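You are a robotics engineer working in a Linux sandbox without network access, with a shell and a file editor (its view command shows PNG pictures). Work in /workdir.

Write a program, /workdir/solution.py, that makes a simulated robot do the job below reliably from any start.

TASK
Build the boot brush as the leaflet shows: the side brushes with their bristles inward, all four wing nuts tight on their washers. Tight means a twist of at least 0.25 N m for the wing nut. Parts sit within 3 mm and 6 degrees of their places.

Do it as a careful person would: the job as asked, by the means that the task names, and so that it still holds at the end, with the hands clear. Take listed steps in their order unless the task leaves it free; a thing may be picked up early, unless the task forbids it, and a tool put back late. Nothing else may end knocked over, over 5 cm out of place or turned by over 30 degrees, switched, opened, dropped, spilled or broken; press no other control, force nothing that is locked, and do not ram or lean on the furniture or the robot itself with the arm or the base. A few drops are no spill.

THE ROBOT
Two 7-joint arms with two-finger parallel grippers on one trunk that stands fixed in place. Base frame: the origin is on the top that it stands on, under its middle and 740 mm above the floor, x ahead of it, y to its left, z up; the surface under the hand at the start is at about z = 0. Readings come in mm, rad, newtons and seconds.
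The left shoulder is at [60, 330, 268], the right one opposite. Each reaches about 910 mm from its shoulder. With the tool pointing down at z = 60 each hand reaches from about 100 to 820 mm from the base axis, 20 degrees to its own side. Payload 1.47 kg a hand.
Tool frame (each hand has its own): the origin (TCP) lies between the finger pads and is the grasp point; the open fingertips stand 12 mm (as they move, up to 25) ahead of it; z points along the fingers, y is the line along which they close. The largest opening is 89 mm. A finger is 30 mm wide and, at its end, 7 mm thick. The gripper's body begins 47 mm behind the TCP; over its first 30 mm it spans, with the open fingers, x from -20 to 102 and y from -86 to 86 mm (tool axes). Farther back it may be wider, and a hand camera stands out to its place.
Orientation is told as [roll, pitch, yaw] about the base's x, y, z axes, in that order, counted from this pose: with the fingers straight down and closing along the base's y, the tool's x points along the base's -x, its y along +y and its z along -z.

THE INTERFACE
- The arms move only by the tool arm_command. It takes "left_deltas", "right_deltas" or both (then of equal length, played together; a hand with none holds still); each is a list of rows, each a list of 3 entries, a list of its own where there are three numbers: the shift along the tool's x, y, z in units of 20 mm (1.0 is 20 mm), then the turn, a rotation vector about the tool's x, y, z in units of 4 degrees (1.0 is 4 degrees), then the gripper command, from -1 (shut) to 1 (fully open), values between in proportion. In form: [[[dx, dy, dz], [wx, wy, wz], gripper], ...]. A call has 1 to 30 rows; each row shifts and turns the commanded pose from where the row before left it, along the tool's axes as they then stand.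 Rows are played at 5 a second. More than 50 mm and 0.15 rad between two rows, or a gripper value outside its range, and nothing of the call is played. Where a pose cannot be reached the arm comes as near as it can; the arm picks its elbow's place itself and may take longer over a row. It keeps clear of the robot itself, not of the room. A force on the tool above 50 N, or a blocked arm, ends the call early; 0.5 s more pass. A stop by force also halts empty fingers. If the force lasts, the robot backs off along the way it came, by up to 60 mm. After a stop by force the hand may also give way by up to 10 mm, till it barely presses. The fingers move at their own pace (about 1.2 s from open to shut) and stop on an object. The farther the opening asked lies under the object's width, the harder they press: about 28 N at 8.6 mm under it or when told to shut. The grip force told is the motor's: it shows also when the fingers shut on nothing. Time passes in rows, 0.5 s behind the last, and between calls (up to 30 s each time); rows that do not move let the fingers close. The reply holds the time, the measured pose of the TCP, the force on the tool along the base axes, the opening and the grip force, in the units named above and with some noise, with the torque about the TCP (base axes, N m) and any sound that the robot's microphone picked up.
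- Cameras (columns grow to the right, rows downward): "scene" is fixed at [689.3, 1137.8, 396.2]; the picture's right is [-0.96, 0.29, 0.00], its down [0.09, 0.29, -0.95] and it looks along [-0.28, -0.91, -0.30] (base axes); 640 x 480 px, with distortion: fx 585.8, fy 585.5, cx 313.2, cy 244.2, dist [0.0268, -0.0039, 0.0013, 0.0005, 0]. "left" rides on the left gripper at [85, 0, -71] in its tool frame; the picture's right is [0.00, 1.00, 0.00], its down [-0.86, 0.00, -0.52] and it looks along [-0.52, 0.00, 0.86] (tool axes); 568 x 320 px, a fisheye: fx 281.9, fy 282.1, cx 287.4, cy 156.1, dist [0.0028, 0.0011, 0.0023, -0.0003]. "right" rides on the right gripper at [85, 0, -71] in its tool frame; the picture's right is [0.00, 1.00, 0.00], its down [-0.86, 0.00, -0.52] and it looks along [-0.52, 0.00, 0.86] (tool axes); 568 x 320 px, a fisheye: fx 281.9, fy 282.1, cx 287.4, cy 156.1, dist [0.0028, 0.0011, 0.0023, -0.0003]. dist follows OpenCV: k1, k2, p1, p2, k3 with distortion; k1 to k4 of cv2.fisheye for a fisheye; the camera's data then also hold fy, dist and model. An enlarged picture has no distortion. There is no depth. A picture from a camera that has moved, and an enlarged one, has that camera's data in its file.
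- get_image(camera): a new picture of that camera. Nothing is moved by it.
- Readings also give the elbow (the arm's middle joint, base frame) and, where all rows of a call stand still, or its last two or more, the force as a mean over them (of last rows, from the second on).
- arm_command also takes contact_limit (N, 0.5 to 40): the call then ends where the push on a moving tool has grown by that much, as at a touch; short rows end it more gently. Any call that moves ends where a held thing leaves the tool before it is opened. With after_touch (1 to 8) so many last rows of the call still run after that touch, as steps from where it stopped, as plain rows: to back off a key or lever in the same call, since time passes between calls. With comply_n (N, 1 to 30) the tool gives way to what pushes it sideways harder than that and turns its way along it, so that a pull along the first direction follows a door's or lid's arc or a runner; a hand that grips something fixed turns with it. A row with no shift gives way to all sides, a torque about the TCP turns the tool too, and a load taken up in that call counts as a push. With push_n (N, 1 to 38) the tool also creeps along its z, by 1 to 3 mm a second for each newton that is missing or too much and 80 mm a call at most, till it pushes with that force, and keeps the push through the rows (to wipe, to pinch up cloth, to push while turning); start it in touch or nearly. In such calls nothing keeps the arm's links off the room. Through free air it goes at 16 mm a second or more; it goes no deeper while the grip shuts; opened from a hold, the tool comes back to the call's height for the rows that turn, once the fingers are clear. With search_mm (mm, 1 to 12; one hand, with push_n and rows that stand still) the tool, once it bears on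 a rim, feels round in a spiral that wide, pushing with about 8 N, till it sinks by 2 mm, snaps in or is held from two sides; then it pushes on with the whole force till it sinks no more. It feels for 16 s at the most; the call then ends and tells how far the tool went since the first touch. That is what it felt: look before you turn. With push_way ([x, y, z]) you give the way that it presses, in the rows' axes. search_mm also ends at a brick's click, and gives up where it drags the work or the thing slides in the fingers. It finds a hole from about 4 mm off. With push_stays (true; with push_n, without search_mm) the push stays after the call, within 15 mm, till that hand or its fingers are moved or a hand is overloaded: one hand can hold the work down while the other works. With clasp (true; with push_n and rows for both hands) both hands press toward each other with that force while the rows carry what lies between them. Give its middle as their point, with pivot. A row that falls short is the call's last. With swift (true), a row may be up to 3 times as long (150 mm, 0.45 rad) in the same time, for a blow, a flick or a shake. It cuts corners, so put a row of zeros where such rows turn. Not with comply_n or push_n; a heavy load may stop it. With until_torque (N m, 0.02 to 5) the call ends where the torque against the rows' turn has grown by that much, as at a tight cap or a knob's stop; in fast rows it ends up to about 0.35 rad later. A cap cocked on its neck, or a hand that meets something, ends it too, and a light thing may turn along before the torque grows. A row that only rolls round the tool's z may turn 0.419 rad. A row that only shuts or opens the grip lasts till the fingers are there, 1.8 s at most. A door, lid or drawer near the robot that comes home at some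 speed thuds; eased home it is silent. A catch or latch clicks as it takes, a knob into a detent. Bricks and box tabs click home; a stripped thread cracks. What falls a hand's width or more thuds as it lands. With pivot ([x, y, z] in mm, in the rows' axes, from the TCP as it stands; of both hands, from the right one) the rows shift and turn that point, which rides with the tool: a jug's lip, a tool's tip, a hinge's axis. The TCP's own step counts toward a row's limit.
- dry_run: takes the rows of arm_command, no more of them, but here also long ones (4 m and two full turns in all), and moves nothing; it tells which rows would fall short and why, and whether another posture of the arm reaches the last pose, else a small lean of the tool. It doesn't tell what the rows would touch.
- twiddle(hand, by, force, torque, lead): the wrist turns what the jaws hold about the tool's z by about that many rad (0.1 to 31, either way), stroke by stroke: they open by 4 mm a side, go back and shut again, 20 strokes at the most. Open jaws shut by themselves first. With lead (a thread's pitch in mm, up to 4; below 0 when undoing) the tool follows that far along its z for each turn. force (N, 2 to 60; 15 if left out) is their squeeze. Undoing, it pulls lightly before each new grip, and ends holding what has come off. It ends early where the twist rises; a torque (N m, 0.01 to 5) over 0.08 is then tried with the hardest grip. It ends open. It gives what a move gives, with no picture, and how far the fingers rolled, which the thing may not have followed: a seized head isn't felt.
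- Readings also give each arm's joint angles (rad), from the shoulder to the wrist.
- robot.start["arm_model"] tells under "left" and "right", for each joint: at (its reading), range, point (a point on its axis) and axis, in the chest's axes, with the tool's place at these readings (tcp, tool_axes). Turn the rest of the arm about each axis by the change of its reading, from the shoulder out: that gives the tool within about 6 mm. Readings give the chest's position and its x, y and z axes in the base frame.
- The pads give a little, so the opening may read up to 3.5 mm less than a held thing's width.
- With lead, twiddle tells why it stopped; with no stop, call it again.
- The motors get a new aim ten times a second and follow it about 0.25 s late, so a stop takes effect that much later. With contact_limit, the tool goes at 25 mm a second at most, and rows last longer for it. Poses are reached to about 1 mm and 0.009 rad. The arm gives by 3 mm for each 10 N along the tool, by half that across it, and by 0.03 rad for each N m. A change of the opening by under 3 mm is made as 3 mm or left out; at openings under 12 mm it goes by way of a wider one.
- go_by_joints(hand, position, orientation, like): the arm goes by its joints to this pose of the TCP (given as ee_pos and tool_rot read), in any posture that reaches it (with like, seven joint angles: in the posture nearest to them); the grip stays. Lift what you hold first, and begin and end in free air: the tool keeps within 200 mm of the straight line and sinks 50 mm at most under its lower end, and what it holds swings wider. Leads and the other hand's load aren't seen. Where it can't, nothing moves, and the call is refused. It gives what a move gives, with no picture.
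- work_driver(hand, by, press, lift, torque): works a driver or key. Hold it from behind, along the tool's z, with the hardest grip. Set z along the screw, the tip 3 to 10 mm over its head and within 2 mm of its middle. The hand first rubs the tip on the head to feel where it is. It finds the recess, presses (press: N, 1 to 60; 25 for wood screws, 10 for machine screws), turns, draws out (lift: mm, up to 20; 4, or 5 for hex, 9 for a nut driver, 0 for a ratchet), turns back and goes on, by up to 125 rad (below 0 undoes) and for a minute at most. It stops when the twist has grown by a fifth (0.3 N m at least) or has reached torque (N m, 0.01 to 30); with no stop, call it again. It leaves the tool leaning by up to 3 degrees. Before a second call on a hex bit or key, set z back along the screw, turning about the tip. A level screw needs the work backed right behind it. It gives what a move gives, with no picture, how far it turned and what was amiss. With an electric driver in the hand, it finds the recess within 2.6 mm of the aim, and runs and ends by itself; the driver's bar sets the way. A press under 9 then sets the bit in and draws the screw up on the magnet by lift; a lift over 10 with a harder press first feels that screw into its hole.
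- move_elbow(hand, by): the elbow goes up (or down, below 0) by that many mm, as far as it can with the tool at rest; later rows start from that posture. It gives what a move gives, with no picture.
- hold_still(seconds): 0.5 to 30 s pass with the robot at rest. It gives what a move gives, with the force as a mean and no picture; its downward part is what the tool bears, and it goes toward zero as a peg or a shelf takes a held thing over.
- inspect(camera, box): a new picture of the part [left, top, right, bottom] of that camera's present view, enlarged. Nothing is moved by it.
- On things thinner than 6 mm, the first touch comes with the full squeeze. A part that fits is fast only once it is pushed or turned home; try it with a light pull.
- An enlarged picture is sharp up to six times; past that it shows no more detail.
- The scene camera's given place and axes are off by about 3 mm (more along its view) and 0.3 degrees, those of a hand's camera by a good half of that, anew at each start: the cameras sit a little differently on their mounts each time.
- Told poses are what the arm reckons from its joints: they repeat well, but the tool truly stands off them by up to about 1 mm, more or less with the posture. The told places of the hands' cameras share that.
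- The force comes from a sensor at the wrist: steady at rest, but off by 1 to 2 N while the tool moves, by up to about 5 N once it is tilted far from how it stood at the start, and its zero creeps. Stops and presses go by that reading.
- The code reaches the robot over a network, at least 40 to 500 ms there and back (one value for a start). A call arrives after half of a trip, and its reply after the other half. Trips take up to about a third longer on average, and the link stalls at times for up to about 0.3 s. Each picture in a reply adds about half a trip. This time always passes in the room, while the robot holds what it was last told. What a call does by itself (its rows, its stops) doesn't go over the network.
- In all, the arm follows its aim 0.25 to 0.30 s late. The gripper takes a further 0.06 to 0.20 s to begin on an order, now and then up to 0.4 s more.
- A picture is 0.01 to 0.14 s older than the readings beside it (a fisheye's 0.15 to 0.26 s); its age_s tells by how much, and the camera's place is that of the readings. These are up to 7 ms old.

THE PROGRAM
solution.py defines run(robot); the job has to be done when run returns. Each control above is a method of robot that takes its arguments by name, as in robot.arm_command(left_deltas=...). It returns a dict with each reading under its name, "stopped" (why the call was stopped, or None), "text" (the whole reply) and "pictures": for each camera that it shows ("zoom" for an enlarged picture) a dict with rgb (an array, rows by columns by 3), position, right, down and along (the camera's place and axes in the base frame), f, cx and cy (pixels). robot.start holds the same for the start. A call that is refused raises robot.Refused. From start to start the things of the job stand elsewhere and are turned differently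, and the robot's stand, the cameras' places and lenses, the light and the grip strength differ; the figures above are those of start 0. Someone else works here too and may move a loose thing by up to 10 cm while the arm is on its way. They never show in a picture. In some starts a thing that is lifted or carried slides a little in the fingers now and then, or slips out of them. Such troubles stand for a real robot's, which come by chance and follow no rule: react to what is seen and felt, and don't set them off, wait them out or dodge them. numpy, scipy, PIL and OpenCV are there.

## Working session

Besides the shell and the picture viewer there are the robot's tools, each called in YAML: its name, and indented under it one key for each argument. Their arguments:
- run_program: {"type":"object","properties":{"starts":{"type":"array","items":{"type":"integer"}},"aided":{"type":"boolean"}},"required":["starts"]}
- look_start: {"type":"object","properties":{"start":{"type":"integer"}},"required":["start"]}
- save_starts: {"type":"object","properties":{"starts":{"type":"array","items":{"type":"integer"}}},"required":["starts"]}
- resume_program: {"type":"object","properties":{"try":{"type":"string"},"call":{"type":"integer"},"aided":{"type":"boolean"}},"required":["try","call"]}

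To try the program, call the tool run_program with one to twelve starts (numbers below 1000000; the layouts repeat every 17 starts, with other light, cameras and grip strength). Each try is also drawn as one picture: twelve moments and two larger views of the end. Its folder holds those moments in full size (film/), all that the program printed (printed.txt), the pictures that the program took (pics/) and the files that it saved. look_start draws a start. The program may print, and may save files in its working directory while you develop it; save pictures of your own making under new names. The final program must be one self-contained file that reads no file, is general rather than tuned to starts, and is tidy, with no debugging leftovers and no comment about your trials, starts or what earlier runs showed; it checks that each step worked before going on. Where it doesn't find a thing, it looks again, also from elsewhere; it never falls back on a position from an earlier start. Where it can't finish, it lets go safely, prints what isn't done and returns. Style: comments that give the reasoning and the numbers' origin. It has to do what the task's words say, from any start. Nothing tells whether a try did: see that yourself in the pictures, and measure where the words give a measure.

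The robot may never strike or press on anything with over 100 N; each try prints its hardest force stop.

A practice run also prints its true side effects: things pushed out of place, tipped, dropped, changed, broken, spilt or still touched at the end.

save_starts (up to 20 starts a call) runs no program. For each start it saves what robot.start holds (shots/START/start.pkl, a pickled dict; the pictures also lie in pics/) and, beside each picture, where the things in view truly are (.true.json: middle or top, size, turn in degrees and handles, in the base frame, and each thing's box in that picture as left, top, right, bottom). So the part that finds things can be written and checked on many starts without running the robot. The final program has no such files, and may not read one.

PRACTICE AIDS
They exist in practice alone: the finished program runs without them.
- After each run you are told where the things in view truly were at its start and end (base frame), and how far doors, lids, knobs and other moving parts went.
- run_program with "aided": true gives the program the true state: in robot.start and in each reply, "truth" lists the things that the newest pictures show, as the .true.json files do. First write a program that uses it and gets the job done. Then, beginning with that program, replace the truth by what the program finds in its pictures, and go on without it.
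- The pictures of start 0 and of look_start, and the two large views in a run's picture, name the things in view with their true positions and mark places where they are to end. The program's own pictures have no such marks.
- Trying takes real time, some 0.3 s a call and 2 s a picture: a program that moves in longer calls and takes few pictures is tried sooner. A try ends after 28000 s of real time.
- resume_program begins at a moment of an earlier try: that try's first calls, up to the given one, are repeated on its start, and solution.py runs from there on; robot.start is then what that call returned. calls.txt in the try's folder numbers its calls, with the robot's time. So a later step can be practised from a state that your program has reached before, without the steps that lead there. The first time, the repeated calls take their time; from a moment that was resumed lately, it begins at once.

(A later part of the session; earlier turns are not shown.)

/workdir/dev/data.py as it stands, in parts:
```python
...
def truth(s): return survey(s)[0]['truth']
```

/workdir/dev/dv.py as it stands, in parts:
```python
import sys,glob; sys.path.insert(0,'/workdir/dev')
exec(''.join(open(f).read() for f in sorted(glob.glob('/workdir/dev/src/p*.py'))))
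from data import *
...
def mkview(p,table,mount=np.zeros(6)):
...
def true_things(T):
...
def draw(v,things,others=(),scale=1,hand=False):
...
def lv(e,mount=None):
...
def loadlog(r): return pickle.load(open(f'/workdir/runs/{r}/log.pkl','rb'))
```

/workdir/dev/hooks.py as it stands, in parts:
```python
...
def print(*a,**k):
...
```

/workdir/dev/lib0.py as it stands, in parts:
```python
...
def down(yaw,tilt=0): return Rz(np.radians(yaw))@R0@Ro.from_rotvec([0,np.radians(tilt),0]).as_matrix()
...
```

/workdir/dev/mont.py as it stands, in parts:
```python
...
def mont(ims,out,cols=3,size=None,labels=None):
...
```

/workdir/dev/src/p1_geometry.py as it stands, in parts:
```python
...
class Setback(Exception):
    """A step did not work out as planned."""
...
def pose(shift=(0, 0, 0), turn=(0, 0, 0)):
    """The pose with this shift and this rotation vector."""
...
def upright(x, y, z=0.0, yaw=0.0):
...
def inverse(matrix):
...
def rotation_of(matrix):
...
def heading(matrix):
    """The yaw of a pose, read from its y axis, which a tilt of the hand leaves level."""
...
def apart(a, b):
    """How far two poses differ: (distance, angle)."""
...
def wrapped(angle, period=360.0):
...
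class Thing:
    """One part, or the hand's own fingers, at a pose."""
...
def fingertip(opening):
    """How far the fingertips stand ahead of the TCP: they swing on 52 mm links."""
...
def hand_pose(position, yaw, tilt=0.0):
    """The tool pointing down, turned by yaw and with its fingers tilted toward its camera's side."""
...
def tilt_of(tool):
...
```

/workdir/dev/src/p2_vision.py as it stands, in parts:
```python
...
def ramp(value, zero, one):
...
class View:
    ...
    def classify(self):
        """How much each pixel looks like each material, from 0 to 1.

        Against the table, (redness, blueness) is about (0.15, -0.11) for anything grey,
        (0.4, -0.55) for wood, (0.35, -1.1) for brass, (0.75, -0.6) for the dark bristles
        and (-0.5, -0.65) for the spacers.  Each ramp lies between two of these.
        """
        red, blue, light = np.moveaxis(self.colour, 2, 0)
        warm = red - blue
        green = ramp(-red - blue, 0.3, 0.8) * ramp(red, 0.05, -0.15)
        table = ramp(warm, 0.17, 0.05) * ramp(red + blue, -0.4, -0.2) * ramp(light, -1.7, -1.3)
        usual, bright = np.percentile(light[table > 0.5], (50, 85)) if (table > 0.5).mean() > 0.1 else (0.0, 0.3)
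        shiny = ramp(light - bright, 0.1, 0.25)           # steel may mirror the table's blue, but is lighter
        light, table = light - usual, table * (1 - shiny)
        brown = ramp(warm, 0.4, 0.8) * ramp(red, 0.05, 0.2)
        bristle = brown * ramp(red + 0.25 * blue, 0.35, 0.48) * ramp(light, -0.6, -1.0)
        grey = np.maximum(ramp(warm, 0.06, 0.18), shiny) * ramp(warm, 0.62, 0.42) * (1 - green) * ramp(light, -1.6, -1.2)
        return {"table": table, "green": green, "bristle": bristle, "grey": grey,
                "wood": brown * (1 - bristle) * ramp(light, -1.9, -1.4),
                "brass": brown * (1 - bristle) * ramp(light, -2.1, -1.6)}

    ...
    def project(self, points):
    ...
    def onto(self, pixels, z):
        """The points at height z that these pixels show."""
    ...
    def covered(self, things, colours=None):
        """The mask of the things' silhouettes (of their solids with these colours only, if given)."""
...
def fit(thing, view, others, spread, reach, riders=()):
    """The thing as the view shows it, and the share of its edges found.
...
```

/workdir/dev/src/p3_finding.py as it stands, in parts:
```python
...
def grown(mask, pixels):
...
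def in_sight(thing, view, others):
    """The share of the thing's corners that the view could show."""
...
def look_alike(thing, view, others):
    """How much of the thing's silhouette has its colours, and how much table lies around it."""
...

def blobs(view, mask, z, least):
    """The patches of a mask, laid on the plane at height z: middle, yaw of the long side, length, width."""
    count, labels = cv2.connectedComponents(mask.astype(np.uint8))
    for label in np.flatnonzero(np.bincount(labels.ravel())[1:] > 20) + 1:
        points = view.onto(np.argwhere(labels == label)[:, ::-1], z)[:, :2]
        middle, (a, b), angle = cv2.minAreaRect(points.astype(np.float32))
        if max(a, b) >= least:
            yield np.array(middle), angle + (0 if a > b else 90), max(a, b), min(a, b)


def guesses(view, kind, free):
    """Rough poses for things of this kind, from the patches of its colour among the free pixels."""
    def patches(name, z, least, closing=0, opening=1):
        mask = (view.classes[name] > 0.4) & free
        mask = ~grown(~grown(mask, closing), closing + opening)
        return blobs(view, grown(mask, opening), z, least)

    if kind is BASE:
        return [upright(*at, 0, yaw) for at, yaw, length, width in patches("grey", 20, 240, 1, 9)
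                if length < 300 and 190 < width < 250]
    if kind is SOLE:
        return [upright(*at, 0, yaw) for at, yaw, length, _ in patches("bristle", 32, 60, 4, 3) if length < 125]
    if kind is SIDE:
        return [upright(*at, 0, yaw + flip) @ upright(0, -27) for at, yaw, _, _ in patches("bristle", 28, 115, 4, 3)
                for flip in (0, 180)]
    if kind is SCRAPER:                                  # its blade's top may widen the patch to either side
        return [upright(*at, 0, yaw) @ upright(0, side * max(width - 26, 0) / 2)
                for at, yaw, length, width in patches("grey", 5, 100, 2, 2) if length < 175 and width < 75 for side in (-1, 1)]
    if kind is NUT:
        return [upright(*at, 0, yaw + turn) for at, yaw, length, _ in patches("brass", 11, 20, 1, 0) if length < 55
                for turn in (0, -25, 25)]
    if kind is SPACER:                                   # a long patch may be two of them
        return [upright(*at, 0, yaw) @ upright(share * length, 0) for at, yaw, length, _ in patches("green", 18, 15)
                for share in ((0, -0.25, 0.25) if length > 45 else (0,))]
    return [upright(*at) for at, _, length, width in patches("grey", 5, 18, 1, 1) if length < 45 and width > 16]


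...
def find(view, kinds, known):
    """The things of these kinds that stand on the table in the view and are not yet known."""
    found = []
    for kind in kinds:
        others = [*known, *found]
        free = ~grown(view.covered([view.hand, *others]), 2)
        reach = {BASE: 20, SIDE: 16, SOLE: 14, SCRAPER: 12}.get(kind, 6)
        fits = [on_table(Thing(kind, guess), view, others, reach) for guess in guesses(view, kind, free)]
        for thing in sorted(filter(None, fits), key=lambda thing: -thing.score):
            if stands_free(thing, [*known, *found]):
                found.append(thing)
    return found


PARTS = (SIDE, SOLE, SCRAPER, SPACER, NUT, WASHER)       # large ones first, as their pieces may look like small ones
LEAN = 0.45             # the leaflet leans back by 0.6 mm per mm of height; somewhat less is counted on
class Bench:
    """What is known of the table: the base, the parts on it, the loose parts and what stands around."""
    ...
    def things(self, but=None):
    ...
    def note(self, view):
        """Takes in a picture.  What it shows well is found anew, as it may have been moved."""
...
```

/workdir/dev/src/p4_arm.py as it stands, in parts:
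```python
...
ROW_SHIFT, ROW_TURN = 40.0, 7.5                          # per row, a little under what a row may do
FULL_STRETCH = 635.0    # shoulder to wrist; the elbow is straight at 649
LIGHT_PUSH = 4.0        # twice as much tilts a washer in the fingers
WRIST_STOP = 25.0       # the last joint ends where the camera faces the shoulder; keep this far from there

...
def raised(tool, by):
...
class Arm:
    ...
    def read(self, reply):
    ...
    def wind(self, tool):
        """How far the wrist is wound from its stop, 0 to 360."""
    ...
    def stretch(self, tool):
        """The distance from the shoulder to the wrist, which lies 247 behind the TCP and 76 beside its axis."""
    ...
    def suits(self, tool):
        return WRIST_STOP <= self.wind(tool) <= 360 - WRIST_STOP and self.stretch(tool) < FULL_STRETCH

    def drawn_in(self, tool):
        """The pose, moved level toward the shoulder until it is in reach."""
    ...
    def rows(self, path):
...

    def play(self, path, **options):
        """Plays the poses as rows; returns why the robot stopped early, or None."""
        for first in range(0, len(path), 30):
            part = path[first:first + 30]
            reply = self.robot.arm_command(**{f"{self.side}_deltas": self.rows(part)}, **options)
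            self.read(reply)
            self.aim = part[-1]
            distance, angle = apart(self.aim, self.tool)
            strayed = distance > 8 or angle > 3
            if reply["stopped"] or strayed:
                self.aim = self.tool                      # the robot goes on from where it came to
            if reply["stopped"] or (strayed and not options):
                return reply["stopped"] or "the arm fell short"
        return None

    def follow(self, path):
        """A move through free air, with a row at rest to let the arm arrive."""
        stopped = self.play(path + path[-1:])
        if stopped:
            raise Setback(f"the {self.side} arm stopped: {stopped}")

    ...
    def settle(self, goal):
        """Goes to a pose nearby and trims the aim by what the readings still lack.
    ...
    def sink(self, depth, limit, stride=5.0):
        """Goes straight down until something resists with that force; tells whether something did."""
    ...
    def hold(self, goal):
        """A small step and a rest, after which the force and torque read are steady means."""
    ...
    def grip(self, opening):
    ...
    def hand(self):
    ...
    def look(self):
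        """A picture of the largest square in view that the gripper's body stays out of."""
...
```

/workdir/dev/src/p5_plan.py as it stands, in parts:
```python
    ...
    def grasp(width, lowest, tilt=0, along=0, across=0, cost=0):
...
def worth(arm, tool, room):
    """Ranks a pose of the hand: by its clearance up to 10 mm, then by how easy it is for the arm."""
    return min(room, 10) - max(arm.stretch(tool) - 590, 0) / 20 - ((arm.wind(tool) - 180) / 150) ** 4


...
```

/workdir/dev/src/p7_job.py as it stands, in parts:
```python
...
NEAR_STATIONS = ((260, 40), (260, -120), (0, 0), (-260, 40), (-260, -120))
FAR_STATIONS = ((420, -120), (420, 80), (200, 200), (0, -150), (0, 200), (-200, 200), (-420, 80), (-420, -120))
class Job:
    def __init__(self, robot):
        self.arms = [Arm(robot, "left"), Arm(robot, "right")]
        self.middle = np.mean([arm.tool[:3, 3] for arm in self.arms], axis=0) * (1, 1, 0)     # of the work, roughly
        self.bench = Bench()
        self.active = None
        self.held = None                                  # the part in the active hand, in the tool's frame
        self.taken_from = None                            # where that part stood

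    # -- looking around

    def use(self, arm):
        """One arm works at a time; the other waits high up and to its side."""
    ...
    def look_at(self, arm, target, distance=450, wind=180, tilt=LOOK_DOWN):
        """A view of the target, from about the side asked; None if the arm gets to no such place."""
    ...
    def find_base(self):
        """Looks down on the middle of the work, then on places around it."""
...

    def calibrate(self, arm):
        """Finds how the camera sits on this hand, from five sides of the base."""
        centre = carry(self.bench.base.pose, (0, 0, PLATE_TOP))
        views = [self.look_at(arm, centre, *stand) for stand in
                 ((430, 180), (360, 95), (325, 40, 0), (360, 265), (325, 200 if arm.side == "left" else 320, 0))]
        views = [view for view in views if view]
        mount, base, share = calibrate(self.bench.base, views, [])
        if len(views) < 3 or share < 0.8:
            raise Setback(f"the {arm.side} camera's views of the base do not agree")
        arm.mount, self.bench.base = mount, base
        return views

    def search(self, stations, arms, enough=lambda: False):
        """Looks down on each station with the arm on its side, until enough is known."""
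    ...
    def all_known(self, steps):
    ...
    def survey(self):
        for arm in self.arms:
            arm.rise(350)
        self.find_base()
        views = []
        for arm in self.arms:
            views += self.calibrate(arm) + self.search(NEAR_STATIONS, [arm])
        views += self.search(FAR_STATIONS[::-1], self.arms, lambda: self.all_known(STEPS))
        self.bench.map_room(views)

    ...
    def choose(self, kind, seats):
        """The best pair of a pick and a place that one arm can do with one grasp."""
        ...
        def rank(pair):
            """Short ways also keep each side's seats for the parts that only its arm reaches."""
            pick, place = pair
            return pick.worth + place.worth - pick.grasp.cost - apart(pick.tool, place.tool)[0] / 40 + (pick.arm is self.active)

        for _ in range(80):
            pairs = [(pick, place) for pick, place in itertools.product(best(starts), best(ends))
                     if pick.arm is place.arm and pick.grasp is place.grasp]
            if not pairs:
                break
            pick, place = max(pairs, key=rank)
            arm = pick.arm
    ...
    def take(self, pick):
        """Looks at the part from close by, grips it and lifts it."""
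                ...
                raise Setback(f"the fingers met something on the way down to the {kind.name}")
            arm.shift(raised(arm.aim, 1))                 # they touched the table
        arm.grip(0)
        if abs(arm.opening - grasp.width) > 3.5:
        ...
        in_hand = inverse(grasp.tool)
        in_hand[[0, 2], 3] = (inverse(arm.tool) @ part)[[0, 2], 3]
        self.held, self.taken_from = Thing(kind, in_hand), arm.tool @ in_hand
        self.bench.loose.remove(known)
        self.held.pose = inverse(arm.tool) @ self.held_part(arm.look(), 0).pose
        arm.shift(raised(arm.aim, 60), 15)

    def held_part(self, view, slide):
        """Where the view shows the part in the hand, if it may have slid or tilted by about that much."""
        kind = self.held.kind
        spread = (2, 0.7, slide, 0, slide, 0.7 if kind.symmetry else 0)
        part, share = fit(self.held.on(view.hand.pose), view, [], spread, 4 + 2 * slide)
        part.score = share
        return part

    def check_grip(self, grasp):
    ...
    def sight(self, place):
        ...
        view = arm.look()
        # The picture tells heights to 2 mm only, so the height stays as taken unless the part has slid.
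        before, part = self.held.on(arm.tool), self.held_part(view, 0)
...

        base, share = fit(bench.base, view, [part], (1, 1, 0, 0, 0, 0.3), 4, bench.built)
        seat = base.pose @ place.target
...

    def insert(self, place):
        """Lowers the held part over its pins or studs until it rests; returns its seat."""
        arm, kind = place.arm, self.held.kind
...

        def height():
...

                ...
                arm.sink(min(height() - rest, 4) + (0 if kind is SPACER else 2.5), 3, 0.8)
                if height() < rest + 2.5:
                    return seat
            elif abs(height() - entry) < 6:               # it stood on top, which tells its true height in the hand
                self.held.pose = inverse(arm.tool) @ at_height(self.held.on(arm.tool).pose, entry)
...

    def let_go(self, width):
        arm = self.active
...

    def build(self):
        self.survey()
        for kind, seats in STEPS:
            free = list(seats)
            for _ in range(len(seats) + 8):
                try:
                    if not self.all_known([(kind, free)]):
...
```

```bash
cd /workdir && python3 - <<'E'
def sub(f,a,b,n=1):
    p='dev/src/'+f; s=open(p).read(); assert s.count(a)>=1,(f,a); open(p,'w').write(s.replace(a,b,n))
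# ---- arm
sub('p4_arm.py','''FULL_STRETCH = 635.0    # shoulder to wrist; the elbow is straight at 649
''','''FULL_STRETCH = 635.0    # shoulder to wrist; the elbow is straight at 649
LEAST_STRETCH = 160.0   # and folds onto itself at 130
''')
sub('p4_arm.py','and self.stretch(tool) < FULL_STRETCH\n\n    def drawn_in','and LEAST_STRETCH < self.stretch(tool) < FULL_STRETCH\n\n    def drawn_in')
s=open('dev/src/p4_arm.py').read()
a=s.index('    def play(self'); b=s.index('    def follow(self')
s=s[:a]+'''    def play(self, path, **options):
        """Plays the poses as rows; returns why the robot stopped early, or None."""
        for first in range(0, len(path), 30):
            part = path[first:first + 30]
            reply = self.robot.arm_command(**{f"{self.side}_deltas": self.rows(part)}, **options)
            self.read(reply)
            self.aim = part[-1]
            distance, angle = apart(self.aim, self.tool)
            if reply["stopped"]:
                self.aim = self.tool                      # the robot goes on from where it came to
                return reply["stopped"]
            if distance > 10 or angle > 5 or ("out of reach" in reply["text"] and distance > 2.5):
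                self.aim = self.tool
                raise Setback(f"the {self.side} arm fell short of its aim")
        return None

'''+s[b:]
open('dev/src/p4_arm.py','w').write(s)
sub('p5_plan.py','''    return min(room, 10) - max(arm.stretch(tool) - 590, 0) / 20 - ((arm.wind(tool) - 180) / 150) ** 4''','''    stretch = arm.stretch(tool)
    return min(room, 10) - max(stretch - 590, 220 - stretch, 0) / 20 - ((arm.wind(tool) - 180) / 150) ** 4''')

# ---- finding the base with what is built on it
s=open('dev/src/p3_finding.py').read()
s=s.replace('''    if kind is BASE:
        return [upright(*at, 0, yaw) for at, yaw, length, width in patches("grey", 20, 240, 1, 9)
                if length < 300 and 190 < width < 250]
''','').replace('{BASE: 20, SIDE: 16','{SIDE: 16')
s=s.replace('''PARTS = (SIDE''','''def find_base(view, built, facing):
    """The base with the built parts on it, turned by less than a quarter turn from facing; None if not in view.

    It is first sought as the place where the table shows all round its silhouette and nowhere inside.
    """
    bare = view.classes["table"][::4, ::4] * ~view.covered([view.hand])[::4, ::4]
    middle = view.onto(view.size / 2, PLATE_TOP)[0]
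    matches = []
    for yaw in facing + np.arange(-90, 90, 4):
        where = upright(*middle[:2], 0, yaw)
        inside = view.covered([Thing(BASE, where), *(part.on(where) for part in built)])[::4, ::4]
        around = grown(inside, 3) & ~inside
        match = cv2.filter2D(bare.astype(float), -1, around / around.sum() - inside / inside.sum(), borderType=cv2.BORDER_CONSTANT)
        row, column = np.unravel_index(match.argmax(), match.shape)
        matches.append((match.max(), *view.onto((4 * column, 4 * row), PLATE_TOP)[0, :2], yaw))
    match, x, y, yaw = max(matches)
    base, share = fit(Thing(BASE, upright(x, y, 0, yaw)), view, [], (8, 8, 0, 0, 0, 3), 16, built)
    return base if match > 0.45 and share > 0.75 and in_sight(base, view, []) > 0.55 else None


PARTS = (SIDE''')
open('dev/src/p3_finding.py','w').write(s)
E
cat /tmp/b.py; cat dev/data.py | head -40
```

```text
exec(open('/workdir/dev/dv.py').read())
from collections import Counter
C=pickle.load(open('dev/cal.pkl','rb')); ims=[]
for s in eval(sys.argv[1]):
    L=survey(s); T=true_things(truth(s)); B=Bench(); VV=[]
    for h,idx in(('left',(6,4,2)),('right',(16,14,12))):
        tab,mount,bp=C[s][h]; B.base=Thing(BASE,bp)
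        for i in idx: v=mkview(L[i],tab,mount); v.i=i; VV.append(v); B.note(v)
    n=Counter(t.kind.name for t in B.loose)
    bad=[(f.kind.name,f.pose[:2,3].round(),round(f.score,2)) for f in B.loose if f.kind is not NUT and min(np.linalg.norm(t.pose[:2,3]-f.pose[:2,3]) for t in T if t.kind is f.kind)>4]
    print(s,[n[k.name] for k in PARTS],bad,[round(min([t.score for t in B.loose if t.kind is k]+[1]),2) for k in PARTS])
    if n['wing nut']>4: print('   ',[(t.pose[:2,3].round(),round(t.score,2)) for t in B.loose if t.kind is NUT])
    for t in T[1:]:
        if not any(f.kind is t.kind and np.linalg.norm(t.pose[:2,3]-f.pose[:2,3])<4 for f in B.loose):
            print('   missing',t.kind.name,t.pose[:2,3],[(v.i,round(in_sight(t,v,[]),2),np.round(look_alike(t,v,B.things()),2),round(fit(t,[v],B.things(),(2,2,0,0,0,2),4)[1],2)) for v in VV if in_sight(t,v,[])>.5])
    im=np.dstack([B.taken()*255,B.bare*120,~B.seen*120]).astype(np.uint8)
    for t in B.things():
        q=((carry(t.pose,t.kind.skin)[:,:2]-(-200,-800))/5).round().astype(int); im[q[:,1],q[:,0]]=255
    ims.append(im[70:330])
mont(ims,'/tmp/m%s.png'%sys.argv[2],5,None)
import pickle,glob,numpy as np
def survey(s):
    d=glob.glob(f'/workdir/runs/01[456]_start{s}')[0]
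    L=pickle.load(open(d+'/log.pkl','rb'))
    return L
def truth(s): return survey(s)[0]['truth']
```

```bash
cd /workdir && cat > dev/src/p6_nut.py <<'E'
# --------------------------------------------------------------------------
# Turning a wing nut down
# --------------------------------------------------------------------------

PITCH = 1.25            # M8
THREAD_AT = 124.0       # a nut slides this far down its stud before the thread takes
FIRST_WIND, LAST_WIND = 325.0, 45.0                      # the wrist's range; screwing on unwinds it
WINGS_CLEAR = 52.0      # the opening at which the fingers pass round the 40 mm wings
HUB_HOLD = 2.5 + fingertip(18)                           # the TCP over a nut's underside, with the pads on its hub
TIGHT = 0.42            # N m, well over the 0.25 asked; the pads are forced open from about 0.8 on


class Screwing:
    """Turns one nut with the wrist, half a turn at a time, after which the wings lie as before.

    The hand holds the nut by its hub, on its stud.
    """

    def __init__(self, arm):
        self.arm, self.axis, self.z = arm, arm.tool[:2, 3], arm.tool[2, 3]

    def travel_left(self):
        return max(self.z - HUB_HOLD - NUT_AT, 0)

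    def room(self):
        """How far the wrist can still turn."""
        return self.arm.wind(self.arm.aim) - LAST_WIND

    def turn(self, angle, per_row, **options):
        """Turns about the stud, clockwise from above if the angle is positive, and follows the thread down."""
        count = int(np.ceil(abs(angle) / per_row))
        drop = min(max(angle, 0) / 360 * PITCH, self.travel_left())
        self.z -= drop
        centre = upright(*self.axis)
        return self.arm.play([centre @ upright(0, 0, -drop * share, -angle * share) @ inverse(centre) @ self.arm.aim
                              for share in np.arange(1, count + 1) / count], **options)

    def stroke(self, angle):
        """One stroke; tells whether the nut has met its washer.  A stop comes 0.3 s late, so the last are slow."""
        stopped = self.turn(angle, 20 if self.travel_left() > 2 else 6, until_torque=0.25)
        self.axis = (self.axis + self.arm.tool[:2, 3]) / 2            # the stud draws the hand toward its true axis
        return stopped or self.arm.torque[2] > 0.15

    def regrip(self):
        """Lets go, winds back by half a turn and takes the hub again."""
        arm = self.arm
        arm.grip(WINGS_CLEAR)
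        if self.turn(-180, 22.5):
            raise Setback("the hand caught on the wing nut")
        lack = np.append(self.axis, self.z) - arm.tool[:3, 3]
        arm.shift(hand_pose(arm.aim[:3, 3] + 0.6 * lack, heading(arm.aim)))
        self.close()

    def close(self):
        self.arm.grip(0)
        if not 15 < self.arm.opening < 26:
            raise Setback("the fingers did not close on the wing nut's hub")

    def tighten(self):
        """Turns on in small steps and reads the twist at rest; tells whether it got to TIGHT."""
        while self.room() > -15:
            self.turn(2 if self.arm.torque[2] > 0.1 else 4, 2)
            self.arm.hold(self.arm.aim)
            if self.arm.torque[2] > TIGHT:
                return True
        return False

    def run(self):
        self.close()
        self.arm.play([raised(self.arm.aim, -1.2)])       # the thread takes under the light push that this makes
        for _ in range(22):                               # the nut seats after a little over six turns
            if self.stroke(max(self.room(), 1)) and self.tighten():
                return
            self.regrip()
        raise Setback("the wing nut does not get tight")


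E
python3 - <<'E'
s=open('/workdir/dev/src/p7_job.py').read()
def sub(a,b):
    global s
    assert a in s,a; s=s.replace(a,b,1)
sub('''        self.taken_from = None                            # where that part stood
''','''        self.taken_from = None                            # where that part stood
        self.failed = []                                  # picks that did not end with the part in its place
        self.tight = 0                                    # wing nuts
''')
a=s.index('    def find_base'); b=s.index('    def calibrate')
s=s[:a]+'''    def locate_base(self):
        """Looks down on the middle of the work, then on places around it."""
        bench = self.bench
        arm = self.active or self.arms[0]
        for dx, dy in ((0, 0), (-120, 0), (0, -120), (120, 0), (0, 120), (-200, -200), (200, 200), (200, -200), (-200, 200)):
            view = self.look_at(arm, self.middle + (dx, dy, 0), 480)
            # The base looks the same either way round: its frame stays as it was, at first with x to the left.
            base = view and find_base(view, bench.built, heading(bench.base.pose) if bench.base else 90)
            if base:
                bench.base, self.middle = base, base.pose[:3, 3]
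                return view
            arm = self.arms[0]
        raise Setback("the base is nowhere to be seen")

'''+s[b:]
sub('        self.find_base()\n','        self.locate_base()\n')
sub('''            return pick.worth + place.worth - pick.grasp.cost - apart(pick.tool, place.tool)[0] / 40 + (pick.arm is self.active)
''','''            return pick.worth + place.worth - pick.grasp.cost - apart(pick.tool, place.tool)[0] / 40 + (pick.arm is self.active)

        def doubt(pick):
            """A pick that has failed is next tried with another turn of the hand, or not at all."""
            gaps = [apart(pick.tool, other.tool) for other in self.failed if other.arm is pick.arm]
            return sum(2 + 4 * (angle < 40) for distance, angle in gaps if distance < 50)

        starts = [pick._replace(worth=pick.worth - doubt(pick)) for pick in starts]''')
sub('''        self.held, self.taken_from = Thing(kind, in_hand), arm.tool @ in_hand
        self.bench.loose.remove(known)
        self.held.pose = inverse(arm.tool) @ self.held_part(arm.look(), 0).pose
        arm.shift(raised(arm.aim, 60), 15)

    def held_part(self, view, slide):
        """Where the view shows the part in the hand, if it may have slid or tilted by about that much."""
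        kind = self.held.kind
        spread = (2, 0.7, slide, 0, slide, 0.7 if kind.symmetry else 0)
        part, share = fit(self.held.on(view.hand.pose), view, [], spread, 4 + 2 * slide)
        part.score = share
        return part
''','''        self.held = self.in_hand(Thing(kind, in_hand), arm.look(), standing=True)
        self.taken_from = self.held.on(arm.tool).pose
        self.bench.loose.remove(known)
        arm.shift(raised(arm.aim, 60), 15)

    @staticmethod
    def in_hand(held, view, standing=False):
        """How the view shows a part in the hand that was last known to lie there as held.

        A picture tells its height to 2 mm only, so the known height is kept unless the part has slid.
        """
        kind, before = held.kind, held.on(view.hand.pose)
        turn = 0.7 if kind.symmetry else 0
        if kind.radius < 50:                              # seen aslant: sliding would show as a shift along x
            part, share = fit(before, view, [], (2, 0.7, 0, 0, 0, turn), 4)
            if not standing and (share < 0.85 or apart(before.pose, part.pose)[0] > 1):
                part, share = fit(before, view, [], (3, 0.7, 3, 0, 4, turn), 10)
        else:
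            part, share = fit(before, view, [], (3, 0.7, 2, 0.7, 2, turn), 8)
            if abs(part.pose[2, 3] - before.pose[2, 3] - 1) < 2:          # blur makes it seem 1 mm nearer
                part.pose[2, 3] = before.pose[2, 3]
        if share < 0.7:
            raise Setback(f"the {kind.name} is not seen in the hand as it was taken")
        return part.on(inverse(view.hand.pose))
''')
a=s.index('        # The picture tells heights to 2 mm only'); b=s.index('        base, share = fit(bench.base')
s=s[:a]+'''        self.held = self.in_hand(self.held, view)
        part = self.held.on(arm.tool)
'''+s[b:]
sub('''                if height() < rest + 2.5:
                    return seat
''','''                if height() < rest + 2.5:
                    return
''')
sub('until it rests; returns its seat.','until it rests.')
a=s.index('    def let_go')
s=s[:a]+'''    def let_go(self, opening):
        arm = self.active
        arm.grip(opening)
        self.held = None
        arm.shift(raised(arm.aim, 70), 15)
        arm.grip(FULL_OPENING)

    def seen_at(self, part):
        """Looks for the part near its pose in the base's frame; returns it as seen, or None."""
        arm, bench = self.active, self.bench
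        others = [other for other in bench.built if other is not part]
        for wind in (None, 180, 90, 270):                 # first from where the hand is
            view = self.look_at(arm, part.on(bench.base.pose).middle, 260, wind, 0) if wind else arm.look()
            if view:
                base = fit(bench.base, view, [part.on(bench.base.pose)], (1, 1, 0, 0, 0, 0.3), 4, others)[0]
                seen = on_seat(part.on(base.pose), view, [other.on(base.pose) for other in others])
                if seen:
                    return seen.on(inverse(base.pose))
        return None

    def take_on_stud(self, nut):
        """Brings the open fingers round a nut that is on its stud."""
        arm, where = self.active, nut.on(self.bench.base.pose).pose
        tools = [hand_pose(where[:3, 3] + (0, 0, HUB_HOLD), heading(where) + turn) for turn in (0, 180)]
        tool = min(tools, key=lambda tool: abs(arm.wind(tool) - 235))
        arm.asked = WINGS_CLEAR
        arm.go(raised(tool, 50))
        arm.settle(raised(tool, 30))
        if arm.sink(30, 4) and arm.tool[2, 3] > tool[2, 3] + 2:
            raise Setback("the fingers met something on the way down to the wing nut")

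    def screw_down(self, nut, in_hand):
        """Tightens a nut that is on its stud, and sees that it has come down to its washer."""
        for _ in range(4):
            tight = False
            try:
                if in_hand:
                    Screwing(self.active).run()
                    tight = True
            except Setback as setback:
                print(f"Trying again: {setback}.")
            self.let_go(WINGS_CLEAR)
            seen = self.seen_at(nut)
            if not seen:
                self.bench.built.remove(nut)
                raise Setback("the wing nut is not on its stud")
            if tight and seen.pose[2, 3] < NUT_AT + 3:
                self.tight += 1
                return
            self.take_on_stud(seen)
            in_hand = True
        raise Setback("a wing nut cannot be tightened")

    def fit_one(self, kind, seats):
        """Puts one part on one of the seats."""
        pick, place = self.choose(kind, seats)
        self.failed.append(pick)                          # until it has worked
        self.take(pick)
        self.insert(place)
        self.failed.pop()
        part = Thing(kind, place.target)
        if kind is NUT:
            self.held = None
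            self.bench.built.append(part)
            self.screw_down(part, in_hand=abs(tilt_of(pick.tool)) < 5)
        else:
            self.let_go(pick.grasp.width + RELEASE_ROOM)
            if not self.seen_at(part):
                raise Setback(f"the {kind.name} is not in its place")
            self.bench.built.append(part)

    # -- the whole job

    def free_hand(self):
        """Sets what the hand holds back where it stood, and lifts the open hand."""
        arm = self.active
        if self.held:
            arm.go(raised(self.taken_from, 60) @ inverse(self.held.pose))
            arm.sink(55, 4)
            arm.sink(8, 3, 1)
            self.bench.loose.append(Thing(self.held.kind, self.taken_from))
        self.let_go(max(arm.asked, arm.opening + RELEASE_ROOM))

    def free_seats(self, kind, seats):
        return [seat for seat in seats if not any(part.kind is kind and part.pose is seat for part in self.bench.built)]

    def do_step(self, kind, seats):
        """One step of the leaflet.  After a setback the hand is freed and the table looked at anew."""
        setbacks, troubled = 0, False
        while troubled or self.free_seats(kind, seats):
            try:
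                if troubled:
                    self.free_hand()
                    self.bench.note(self.locate_base())
                    troubled = False
                    continue
                free = self.free_seats(kind, seats)
                self.search(NEAR_STATIONS + FAR_STATIONS, self.arms, lambda: self.all_known([(kind, free)]))
                self.fit_one(kind, free)
            except Setback as setback:
                setbacks, troubled = setbacks + 1, True
                if setbacks > 8:
                    raise
                print(f"Trying again: {setback}.")

    def withdraw(self):
        """Leaves both hands empty and clear of the work."""
        if self.active and (self.held or self.active.aim[2, 3] < 200):
            self.free_hand()
        self.use(None)

    def left_to_do(self):
        missing = [f"{len(self.free_seats(kind, seats))} x {kind.name} to fit" for kind, seats in STEPS if self.free_seats(kind, seats)]
        return missing + ([f"{len(STUDS) - self.tight} x wing nut to tighten"] if self.tight < len(STUDS) else [])


def run(robot):
    job = Job(robot)
    for stage in (job.build, job.withdraw):
        try:
            stage()
        except (Setback, robot.Refused) as trouble:
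            print(f"Stopped: {trouble}.")
    undone = job.left_to_do()
    print("Not done: " + ", ".join(undone) + "." if undone else "The boot brush is built and its wing nuts are tight.")


'''
sub('''    def withdraw(self):''','''    def build(self):
        self.survey()
        for kind, seats in STEPS:
            self.do_step(kind, seats)

    def withdraw(self):''')
open('/workdir/dev/src/p7_job.py','w').write(s)

p='/workdir/dev/src/p3_finding.py'; s=open(p).read()
sub('''def blobs(''','''def on_seat(part, view, others):
    """Fits a part that should be at its place on the base; None if the view does not bear it out.

    A nut may be turned any way, and be anywhere on its thread.
    """
    if part.kind is NUT:
        starts = [part.pose @ upright(0, 0, z, yaw) for z in (0, 6) for yaw in range(0, 180, 20)]
        spread, above = (0.7, 0.7, 2, 0, 0, 6), 11
    else:
        starts, spread, above = [part.pose], (1, 1, 1.5, 0.5, 0.5, 0.5), 3.5
    fits = [fit(Thing(part.kind, start), view, others, spread, 4) for start in starts]
    seen, share = max(fits, key=lambda found: found[1] * look_alike(found[0], view, [])[0])
    shift = seen.pose[:3, 3] - part.pose[:3, 3]
    placed = np.linalg.norm(shift[:2]) < 3 and -3.5 < shift[2] < above
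    return seen if placed and share > 0.75 and look_alike(seen, view, [])[0] > 0.5 else None


def blobs(''')
open(p,'w').write(s)
E
cat > /tmp/c.py <<'E'
exec(open('/workdir/dev/dv.py').read())
import time
def d(a,b): m=inverse(a)@b; return np.r_[m[:3,3],rotation_of(m)]
_fit=fit
for r in ('020_start18','020_start19'):
    L=loadlog(r)
    for i,e in enumerate(L[:-1]+L[-1:]):
        if e['tag']!='confirm': continue
        v=lv(e); k=lv(L[i-1]).held.kind; base=v.things[0]
        built=[x.on(inverse(base.pose)) for x in v.things[1:] if x.pose[2,3]>10]
        seat=min(dict(STEPS)[k],key=lambda s:np.linalg.norm((base.pose@s)[:2,3]-v.hand.pose[:2,3])); part=Thing(k,seat)
        t=time.time()
        b,sh=fit(base,v,[part.on(base.pose)],(1,1,0,0,0,.3),4,built); oth=[o.on(b.pose) for o in built]
        seen=on_seat(part.on(b.pose),v,oth)
        print(i,k.name[:6],f'{sh:.2f}',seen and (d(b.pose@seat,seen.pose),round(fit(seen,v,oth,(.1,)*6,1.5)[1],2),round(look_alike(seen,v,[])[0],2),round(wrapped(heading(seen.pose)-heading(v.hand.pose),180))),f'{time.time()-t:.1f}')
print()
C=pickle.load(open('dev/cal.pkl','rb'))
for s in range(17):
    L=survey(s); T=true_things(truth(s)); out=[]
    for h,idx in(('left',(1,2,3,4,6)),('right',(12,14))):
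        tab,mount,bp=C[s][h]
        for i in idx:
            if L[i].get('hand')!=h or 'rgb' not in L[i]: continue
            v=mkview(L[i],tab,mount); b=find_base(v,[],90); si=in_sight(Thing(BASE,bp),v,[])
            out.append(f'{si:.1f}:'+('-' if not b else f'{np.linalg.norm(b.pose[:2,3]-bp[:2,3]):.1f}/{wrapped(heading(b.pose)-heading(bp),180):.1f}'))
    print(s,*out)
E
python3 /tmp/c.py
```

```text
19 sole b 1.00 (array([ 0.84, -0.26,  1.7 ,  0.03, -0.03,  0.08]), 1.0, 0.91, 0) 0.1
23 sole b 1.00 (array([-0.89,  0.6 ,  2.02, -0.03,  0.15, -0.09]), 1.0, 0.87, 0) 0.1
27 scrape 0.99 (array([-0.65, -0.46,  1.23, -0.06,  0.01,  0.01]), 0.99, 0.99, 0) 0.1
31 scrape 0.99 (array([-0.53, -0.08,  0.76,  0.04, -0.07, -0.44]), 1.0, 0.99, 0) 0.2
35 spacer 0.93 (array([ 0.27, -0.67,  0.56, -0.32,  0.11,  0.01]), 0.95, 0.87, 90) 0.2
39 spacer 0.93 (array([-0.66, -0.12,  1.46, -0.42, -0.02,  0.  ]), 0.96, 0.9, 90) 0.2
43 spacer 0.95 (array([ 0.22,  0.49,  0.66, -0.04, -0.31, -0.  ]), 0.94, 0.89, 0) 0.2
47 spacer 1.00 (array([ 0.16,  0.66,  0.07, -0.29,  0.13,  0.  ]), 0.94, 0.9, -90) 0.2
52 side b 1.00 (array([ 0.38,  0.56,  2.45, -0.27, -0.51,  0.23]), 0.95, 0.95, 0) 0.2
57 side b 1.00 (array([ 0.27,  0.56,  0.79, -0.14, -0.15, -0.15]), 0.94, 0.94, 0) 0.2
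61 washer 1.00 (array([ 0.38, -0.02,  1.59,  0.1 ,  0.03, -0.  ]), 0.99, 0.97, 75) 0.2
65 washer 1.00 (array([0.6 , 0.3 , 1.66, 0.01, 0.09, 0.01]), 0.98, 0.98, 15) 0.2
69 washer 0.81 (array([ 0.1 ,  0.74,  1.78,  0.04,  0.04, -0.  ]), 0.95, 0.97, 75) 0.3
73 washer 0.91 (array([ 0.41, -0.63,  1.35,  0.06,  0.03, -0.  ]), 0.94, 0.98, 75) 0.3
77 wing n 0.98 (array([ 0.62,  0.18,  0.73, -0.  ,  0.  , 40.9 ]), 0.96, 0.82, 22) 0.7
81 wing n 0.98 None 0.8
86 wing n 1.00 (array([ 0.51, -0.15, -0.22, -0.  ,  0.  , 54.71]), 0.88, 0.8, 22) 0.8
90 wing n 0.91 None 0.8
19 sole b 1.00 (array([ 0.97, -0.32,  1.87,  0.05, -0.12, -0.12]), 1.0, 0.91, 0) 0.1
23 sole b 0.99 (array([-1.32, -0.18,  2.25,  0.03,  0.13,  0.3 ]), 1.0, 0.87, 0) 0.1
27 scrape 1.00 (array([-0.61, -0.44,  0.87,  0.01,  0.05, -0.  ]), 0.98, 1.0, 0) 0.1
31 scrape 1.00 (array([-0.58,  0.35,  1.27,  0.03,  0.01,  0.  ]), 0.97, 1.0, 0) 0.2
35 spacer 1.00 (array([ 0.1 , -0.43,  0.55, -0.36,  0.12,  0.01]), 0.95, 0.91, -90) 0.2
39 spacer 0.98 (array([ 0.02, -0.61,  0.9 , -0.37,  0.09,  0.  ]), 0.96, 0.93, -90) 0.2
43 spacer 1.00 (array([-0.16,  0.25,  0.4 , -0.04, -0.21, -0.01]), 0.95, 0.91, 0) 0.2
47 spacer 1.00 (array([-0.29,  0.31, -0.7 , -0.19,  0.17,  0.01]), 0.96, 0.9, 90) 0.2
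51 side b 1.00 (array([ 0.66,  0.25,  0.8 , -0.13, -0.2 , -0.18]), 0.93, 0.95, 0) 0.2
55 side b 1.00 (array([ 0.11,  0.58,  0.55, -0.06, -0.  ,  0.08]), 0.94, 0.93, 0) 0.2

0 0.2:- 0.2:- 0.8:1.0/0.1 1.0:0.1/0.1 1.0:0.1/0.0 0.5:- 0.8:0.4/-0.1
1 0.2:- 0.2:- 0.8:1.4/0.4 1.0:0.2/-0.1 1.0:0.1/-0.1 0.5:- 0.8:0.5/-0.1
2 0.4:- 0.4:- 0.5:- 0.8:0.3/-0.0 1.0:0.2/0.1 0.5:- 0.8:0.4/0.0
3 0.2:- 0.2:- 0.8:0.8/-0.3 1.0:0.3/0.0 1.0:0.1/0.0 0.5:- 0.8:1.1/-0.1
4 0.2:- 0.2:- 0.8:0.5/-0.0 1.0:0.9/0.0 1.0:0.1/-0.0 0.5:- 0.8:2.1/0.0
5 0.2:- 0.2:- 0.5:- 0.8:0.3/0.0 1.0:0.2/-0.0 0.5:- 0.8:0.1/-0.0
6 0.2:- 0.2:- 0.8:1.0/0.1 1.0:0.4/-0.0 1.0:0.4/0.1 0.5:- 0.8:0.4/-0.0
7 0.2:- 0.2:- 0.8:0.6/-0.2 1.0:0.6/-0.0 1.0:0.2/0.0 0.5:- 0.8:0.5/-0.1
8 0.2:- 0.2:- 0.8:0.6/0.2 1.0:0.4/0.0 1.0:0.1/-0.1 0.5:- 0.8:1.0/-0.1
9 0.2:- 0.2:- 0.8:1.7/0.2 1.0:0.3/0.1 1.0:0.2/-0.1 0.5:- 0.8:0.3/-0.0
10 0.5:- 0.5:- 0.8:1.1/-0.1 1.0:0.4/0.0 1.0:0.5/-0.1 0.5:- 0.8:1.0/-0.1
11 0.2:- 0.2:- 0.6:1.0/0.1 0.9:0.6/0.0 1.0:0.1/-0.1 0.5:- 0.8:0.7/-0.1
12 0.4:- 0.4:- 0.5:- 0.8:0.5/0.1 1.0:0.4/-0.1 0.5:- 0.8:0.3/-0.0
13 0.2:- 0.2:- 0.8:1.0/-0.0 1.0:0.5/-0.0 1.0:0.2/-0.1 0.5:- 0.8:0.6/-0.1
14 0.2:- 0.2:- 0.5:- 0.8:0.5/0.0 1.0:0.2/-0.1 0.5:- 0.8:0.4/0.0
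15 0.3:- 0.3:- 0.8:1.3/-0.2 1.0:0.6/0.0 1.0:0.4/0.0 0.5:- 0.8:1.1/-0.1
16 0.2:- 0.2:- 0.8:1.9/0.2 1.0:0.7/0.1 1.0:0.1/-0.0 0.5:- 0.8:0.4/-0.0
```

```bash
cd /workdir && cat > /tmp/c.py <<'E'
exec(open('/workdir/dev/dv.py').read())
def d(a,b): m=inverse(a)@b; return np.r_[m[:3,3],rotation_of(m)]
L=loadlog('020_start18'); ims=[]
for i in (77,81,86,90):
    v=lv(L[i]); k=NUT; base=v.things[0]
    built=[x.on(inverse(base.pose)) for x in v.things[1:] if x.pose[2,3]>10]
    seat=min(dict(STEPS)[k],key=lambda s:np.linalg.norm((base.pose@s)[:2,3]-v.hand.pose[:2,3])); part=Thing(k,seat)
    b,sh=fit(base,v,[part.on(base.pose)],(1,1,0,0,0,.3),4,built); oth=[o.on(b.pose) for o in built]
    s0=Thing(NUT,upright(*(b.pose@seat)[:3,3],heading(v.hand.pose)+22))
    f,sh=fit(s0,v,oth,(.7,.7,2,0,0,6),4); print(d(s0.pose,f.pose),sh,look_alike(f,v,[]))
    c=v.project(f.middle).round().astype(int); h=66; s=3
    im=draw(v,[f],oth,s); x,y=((c-h)*s).astype(int); ims.append(im[y:y+396,x:x+396])
    m=cv2.resize(v.classes['brass'],None,fx=s,fy=s)[y:y+396,x:x+396]; ims.append((np.dstack([m]*3)*255).astype(np.uint8))
mont(ims,'/tmp/m.png',4,None)
E
python3 /tmp/c.py
```

```text
[ 0.6  -0.29  0.75 -0.    0.   -0.54] 0.9658119658119658 (0.8247802039358975, 0.5457715012997921)
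[ 0.16 -0.12  1.26  0.    0.   -1.13] 0.6864406779661016 (0.8566225607222286, 0.13212341283939041)
[ 0.19 -0.52 -0.23 -0.    0.    0.08] 0.8761904761904762 (0.793208910108349, 0.5190303834143338)
[ 0.27 -0.01  1.29  0.    0.   -0.68] 0.5811965811965812 (0.8824646246485749, 0.03156396582748991)
```

View /tmp/m.png

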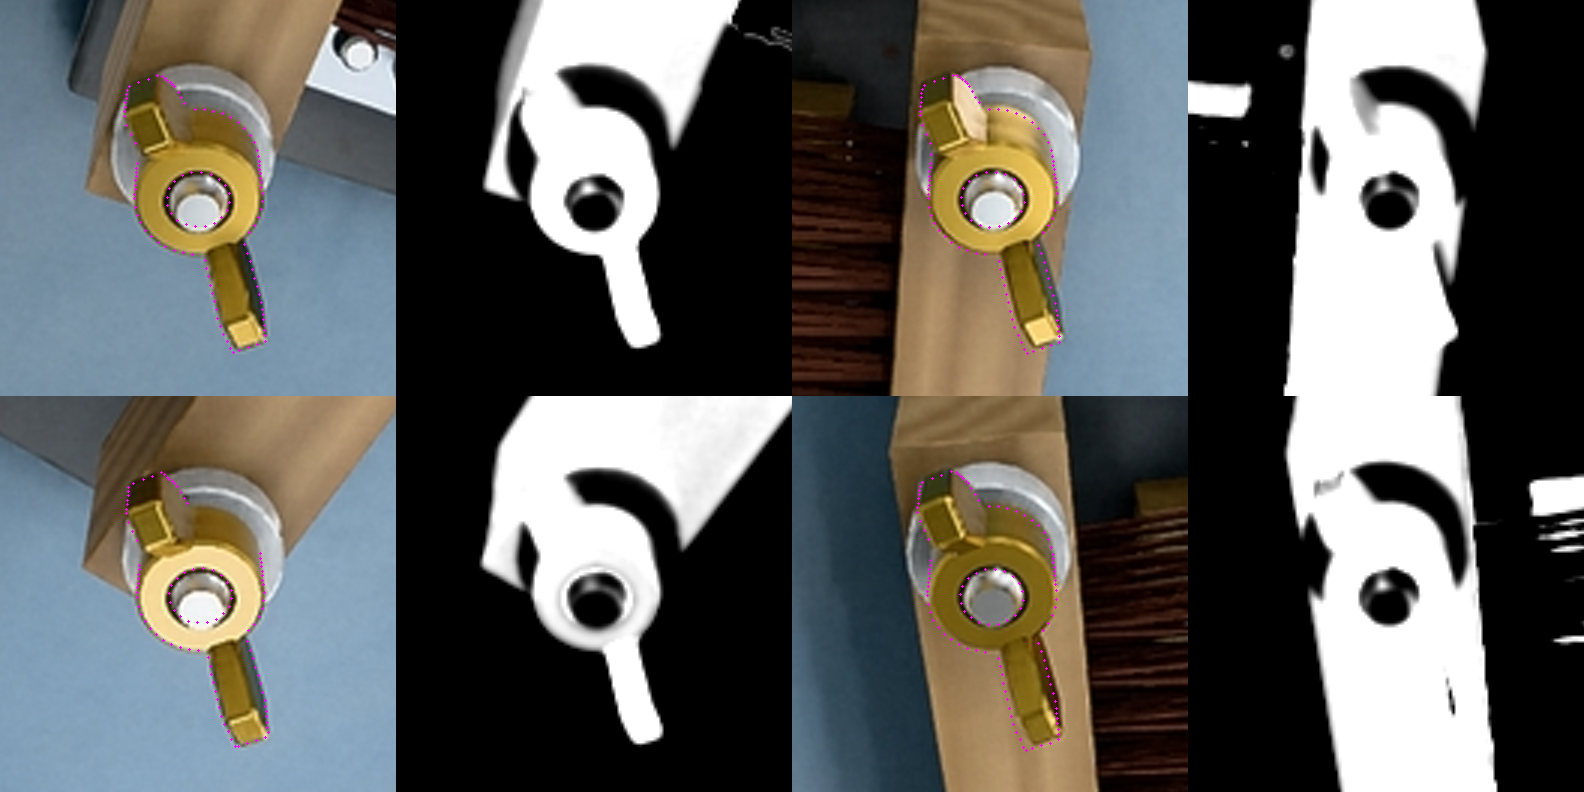

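```bash
cd /workdir && python3 - <<'E'
def sub(f,a,b,n=1):
    p='dev/src/'+f; s=open(p).read(); assert s.count(a)>=1,(f,a); open(p,'w').write(s.replace(a,b,n))
sub('p2_vision.py','''"brass": brown * (1 - bristle) * ramp(light, -2.1, -1.6)}''','''"brass": brown * (1 - bristle) * ramp(light, -2.1, -1.6) * (0.6 + 0.4 * ramp(blue, -0.6, -0.95))}''')
sub('p3_finding.py','(1, 1, 1.5, 0.5, 0.5, 0.5), 3.5','(1, 1, 1.5, 0.5, 0.5, 0.5), 4.5')
E
cat > dev/tsurvey.py <<'E'
exec(open('/workdir/dev/dv.py').read())
from collections import Counter
C=pickle.load(open('dev/cal.pkl','rb'))
for s in eval(sys.argv[1]):
    L=survey(s); T=true_things(truth(s)); B=Bench(); VV=[]
    for h,idx in(('left',(6,4,2)),('right',(16,14,12))):
        tab,mount,bp=C[s][h]; B.base=Thing(BASE,bp)
        for i in idx: v=mkview(L[i],tab,mount); v.i=i; VV.append(v); B.note(v)
    n=Counter(t.kind.name for t in B.loose)
    bad=[(f.kind.name,f.pose[:2,3].round(),round(f.score,2)) for f in B.loose if f.kind is not NUT and min(np.linalg.norm(t.pose[:2,3]-f.pose[:2,3]) for t in T if t.kind is f.kind)>4]
    print(s,[n[k.name] for k in PARTS],bad,[round(min([t.score for t in B.loose if t.kind is k]+[1]),2) for k in PARTS])
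    for t in T[1:]:
        if not any(f.kind is t.kind and np.linalg.norm(t.pose[:2,3]-f.pose[:2,3])<4 for f in B.loose):
            print('   missing',t.kind.name,t.pose[:2,3],[(v.i,round(in_sight(t,v,[]),2),np.round(look_alike(t,v,B.things()),2),round(fit(t,v,B.things(),(2,2,0,0,0,2),4)[1],2)) for v in VV if in_sight(t,v,[])>.5])
E
python3 /tmp/c.py; (python3 dev/tsurvey.py 'range(9)' > /tmp/a1 & python3 dev/tsurvey.py 'range(9,17)' > /tmp/a2; wait); cat /tmp/a1 /tmp/a2
```

```text
[ 0.86 -0.36  0.25 -0.    0.   -0.95] 0.9745762711864406 (0.7162167048506871, 0.5483301598194469)
[ 0.23 -0.04  0.61 -0.    0.    0.18] 0.9145299145299145 (0.7227722921535273, 0.1425870085930763)
[ 0.18 -0.51 -0.29 -0.    0.   -0.43] 0.9714285714285714 (0.6034591857669893, 0.5205178195779361)
[ 0.72  0.01 -0.08 -0.    0.    0.43] 0.9532710280373832 (0.7955306570714412, 0.02146154902809255)
0 [2, 2, 2, 4, 4, 4] [] [0.93, 0.65, 0.91, 0.83, 0.66, 0.91]
1 [2, 2, 2, 4, 4, 4] [] [0.87, 0.79, 0.69, 0.82, 0.66, 0.9]
2 [1, 2, 2, 4, 4, 4] [] [0.93, 0.82, 0.89, 0.84, 0.59, 0.96]
   missing side brush [341.51 -97.94] [(14, 0.58, array([0.9 , 0.92]), 1.0), (12, 0.62, array([0.93, 0.99]), 1.0)]
3 [2, 2, 2, 4, 4, 4] [] [0.94, 0.86, 0.83, 0.8, 0.68, 0.86]
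4 [2, 2, 2, 4, 4, 4] [] [0.91, 0.77, 0.85, 0.82, 0.61, 0.93]
5 [2, 2, 2, 4, 4, 4] [] [0.87, 0.83, 0.71, 0.88, 0.7, 0.83]
6 [2, 2, 2, 4, 4, 4] [] [0.93, 0.83, 0.94, 0.87, 0.65, 0.92]
7 [2, 2, 2, 4, 4, 4] [] [0.82, 0.86, 0.89, 0.85, 0.67, 0.85]
8 [2, 2, 2, 4, 4, 4] [] [0.74, 0.83, 0.77, 0.88, 0.68, 0.87]
9 [2, 2, 2, 4, 4, 4] [] [0.8, 0.83, 0.56, 0.77, 0.68, 0.92]
10 [2, 2, 2, 4, 4, 4] [] [0.92, 0.77, 0.76, 0.88, 0.67, 0.92]
11 [2, 2, 2, 4, 4, 4] [] [0.79, 0.85, 0.86, 0.85, 0.59, 0.91]
12 [1, 2, 2, 4, 4, 4] [] [0.68, 0.84, 0.88, 0.85, 0.67, 0.95]
   missing side brush [385.79 -90.48] [(14, 0.62, array([0.69, 1.  ]), 1.0)]
13 [2, 2, 2, 4, 4, 4] [] [0.92, 0.83, 0.85, 0.88, 0.67, 0.92]
14 [2, 2, 2, 4, 4, 4] [] [0.85, 0.82, 0.73, 0.91, 0.69, 0.92]
15 [2, 2, 2, 4, 4, 4] [] [0.75, 0.82, 0.88, 0.87, 0.65, 0.79]
16 [2, 2, 2, 4, 4, 4] [] [0.92, 0.84, 0.94, 0.85, 0.66, 0.87]
```

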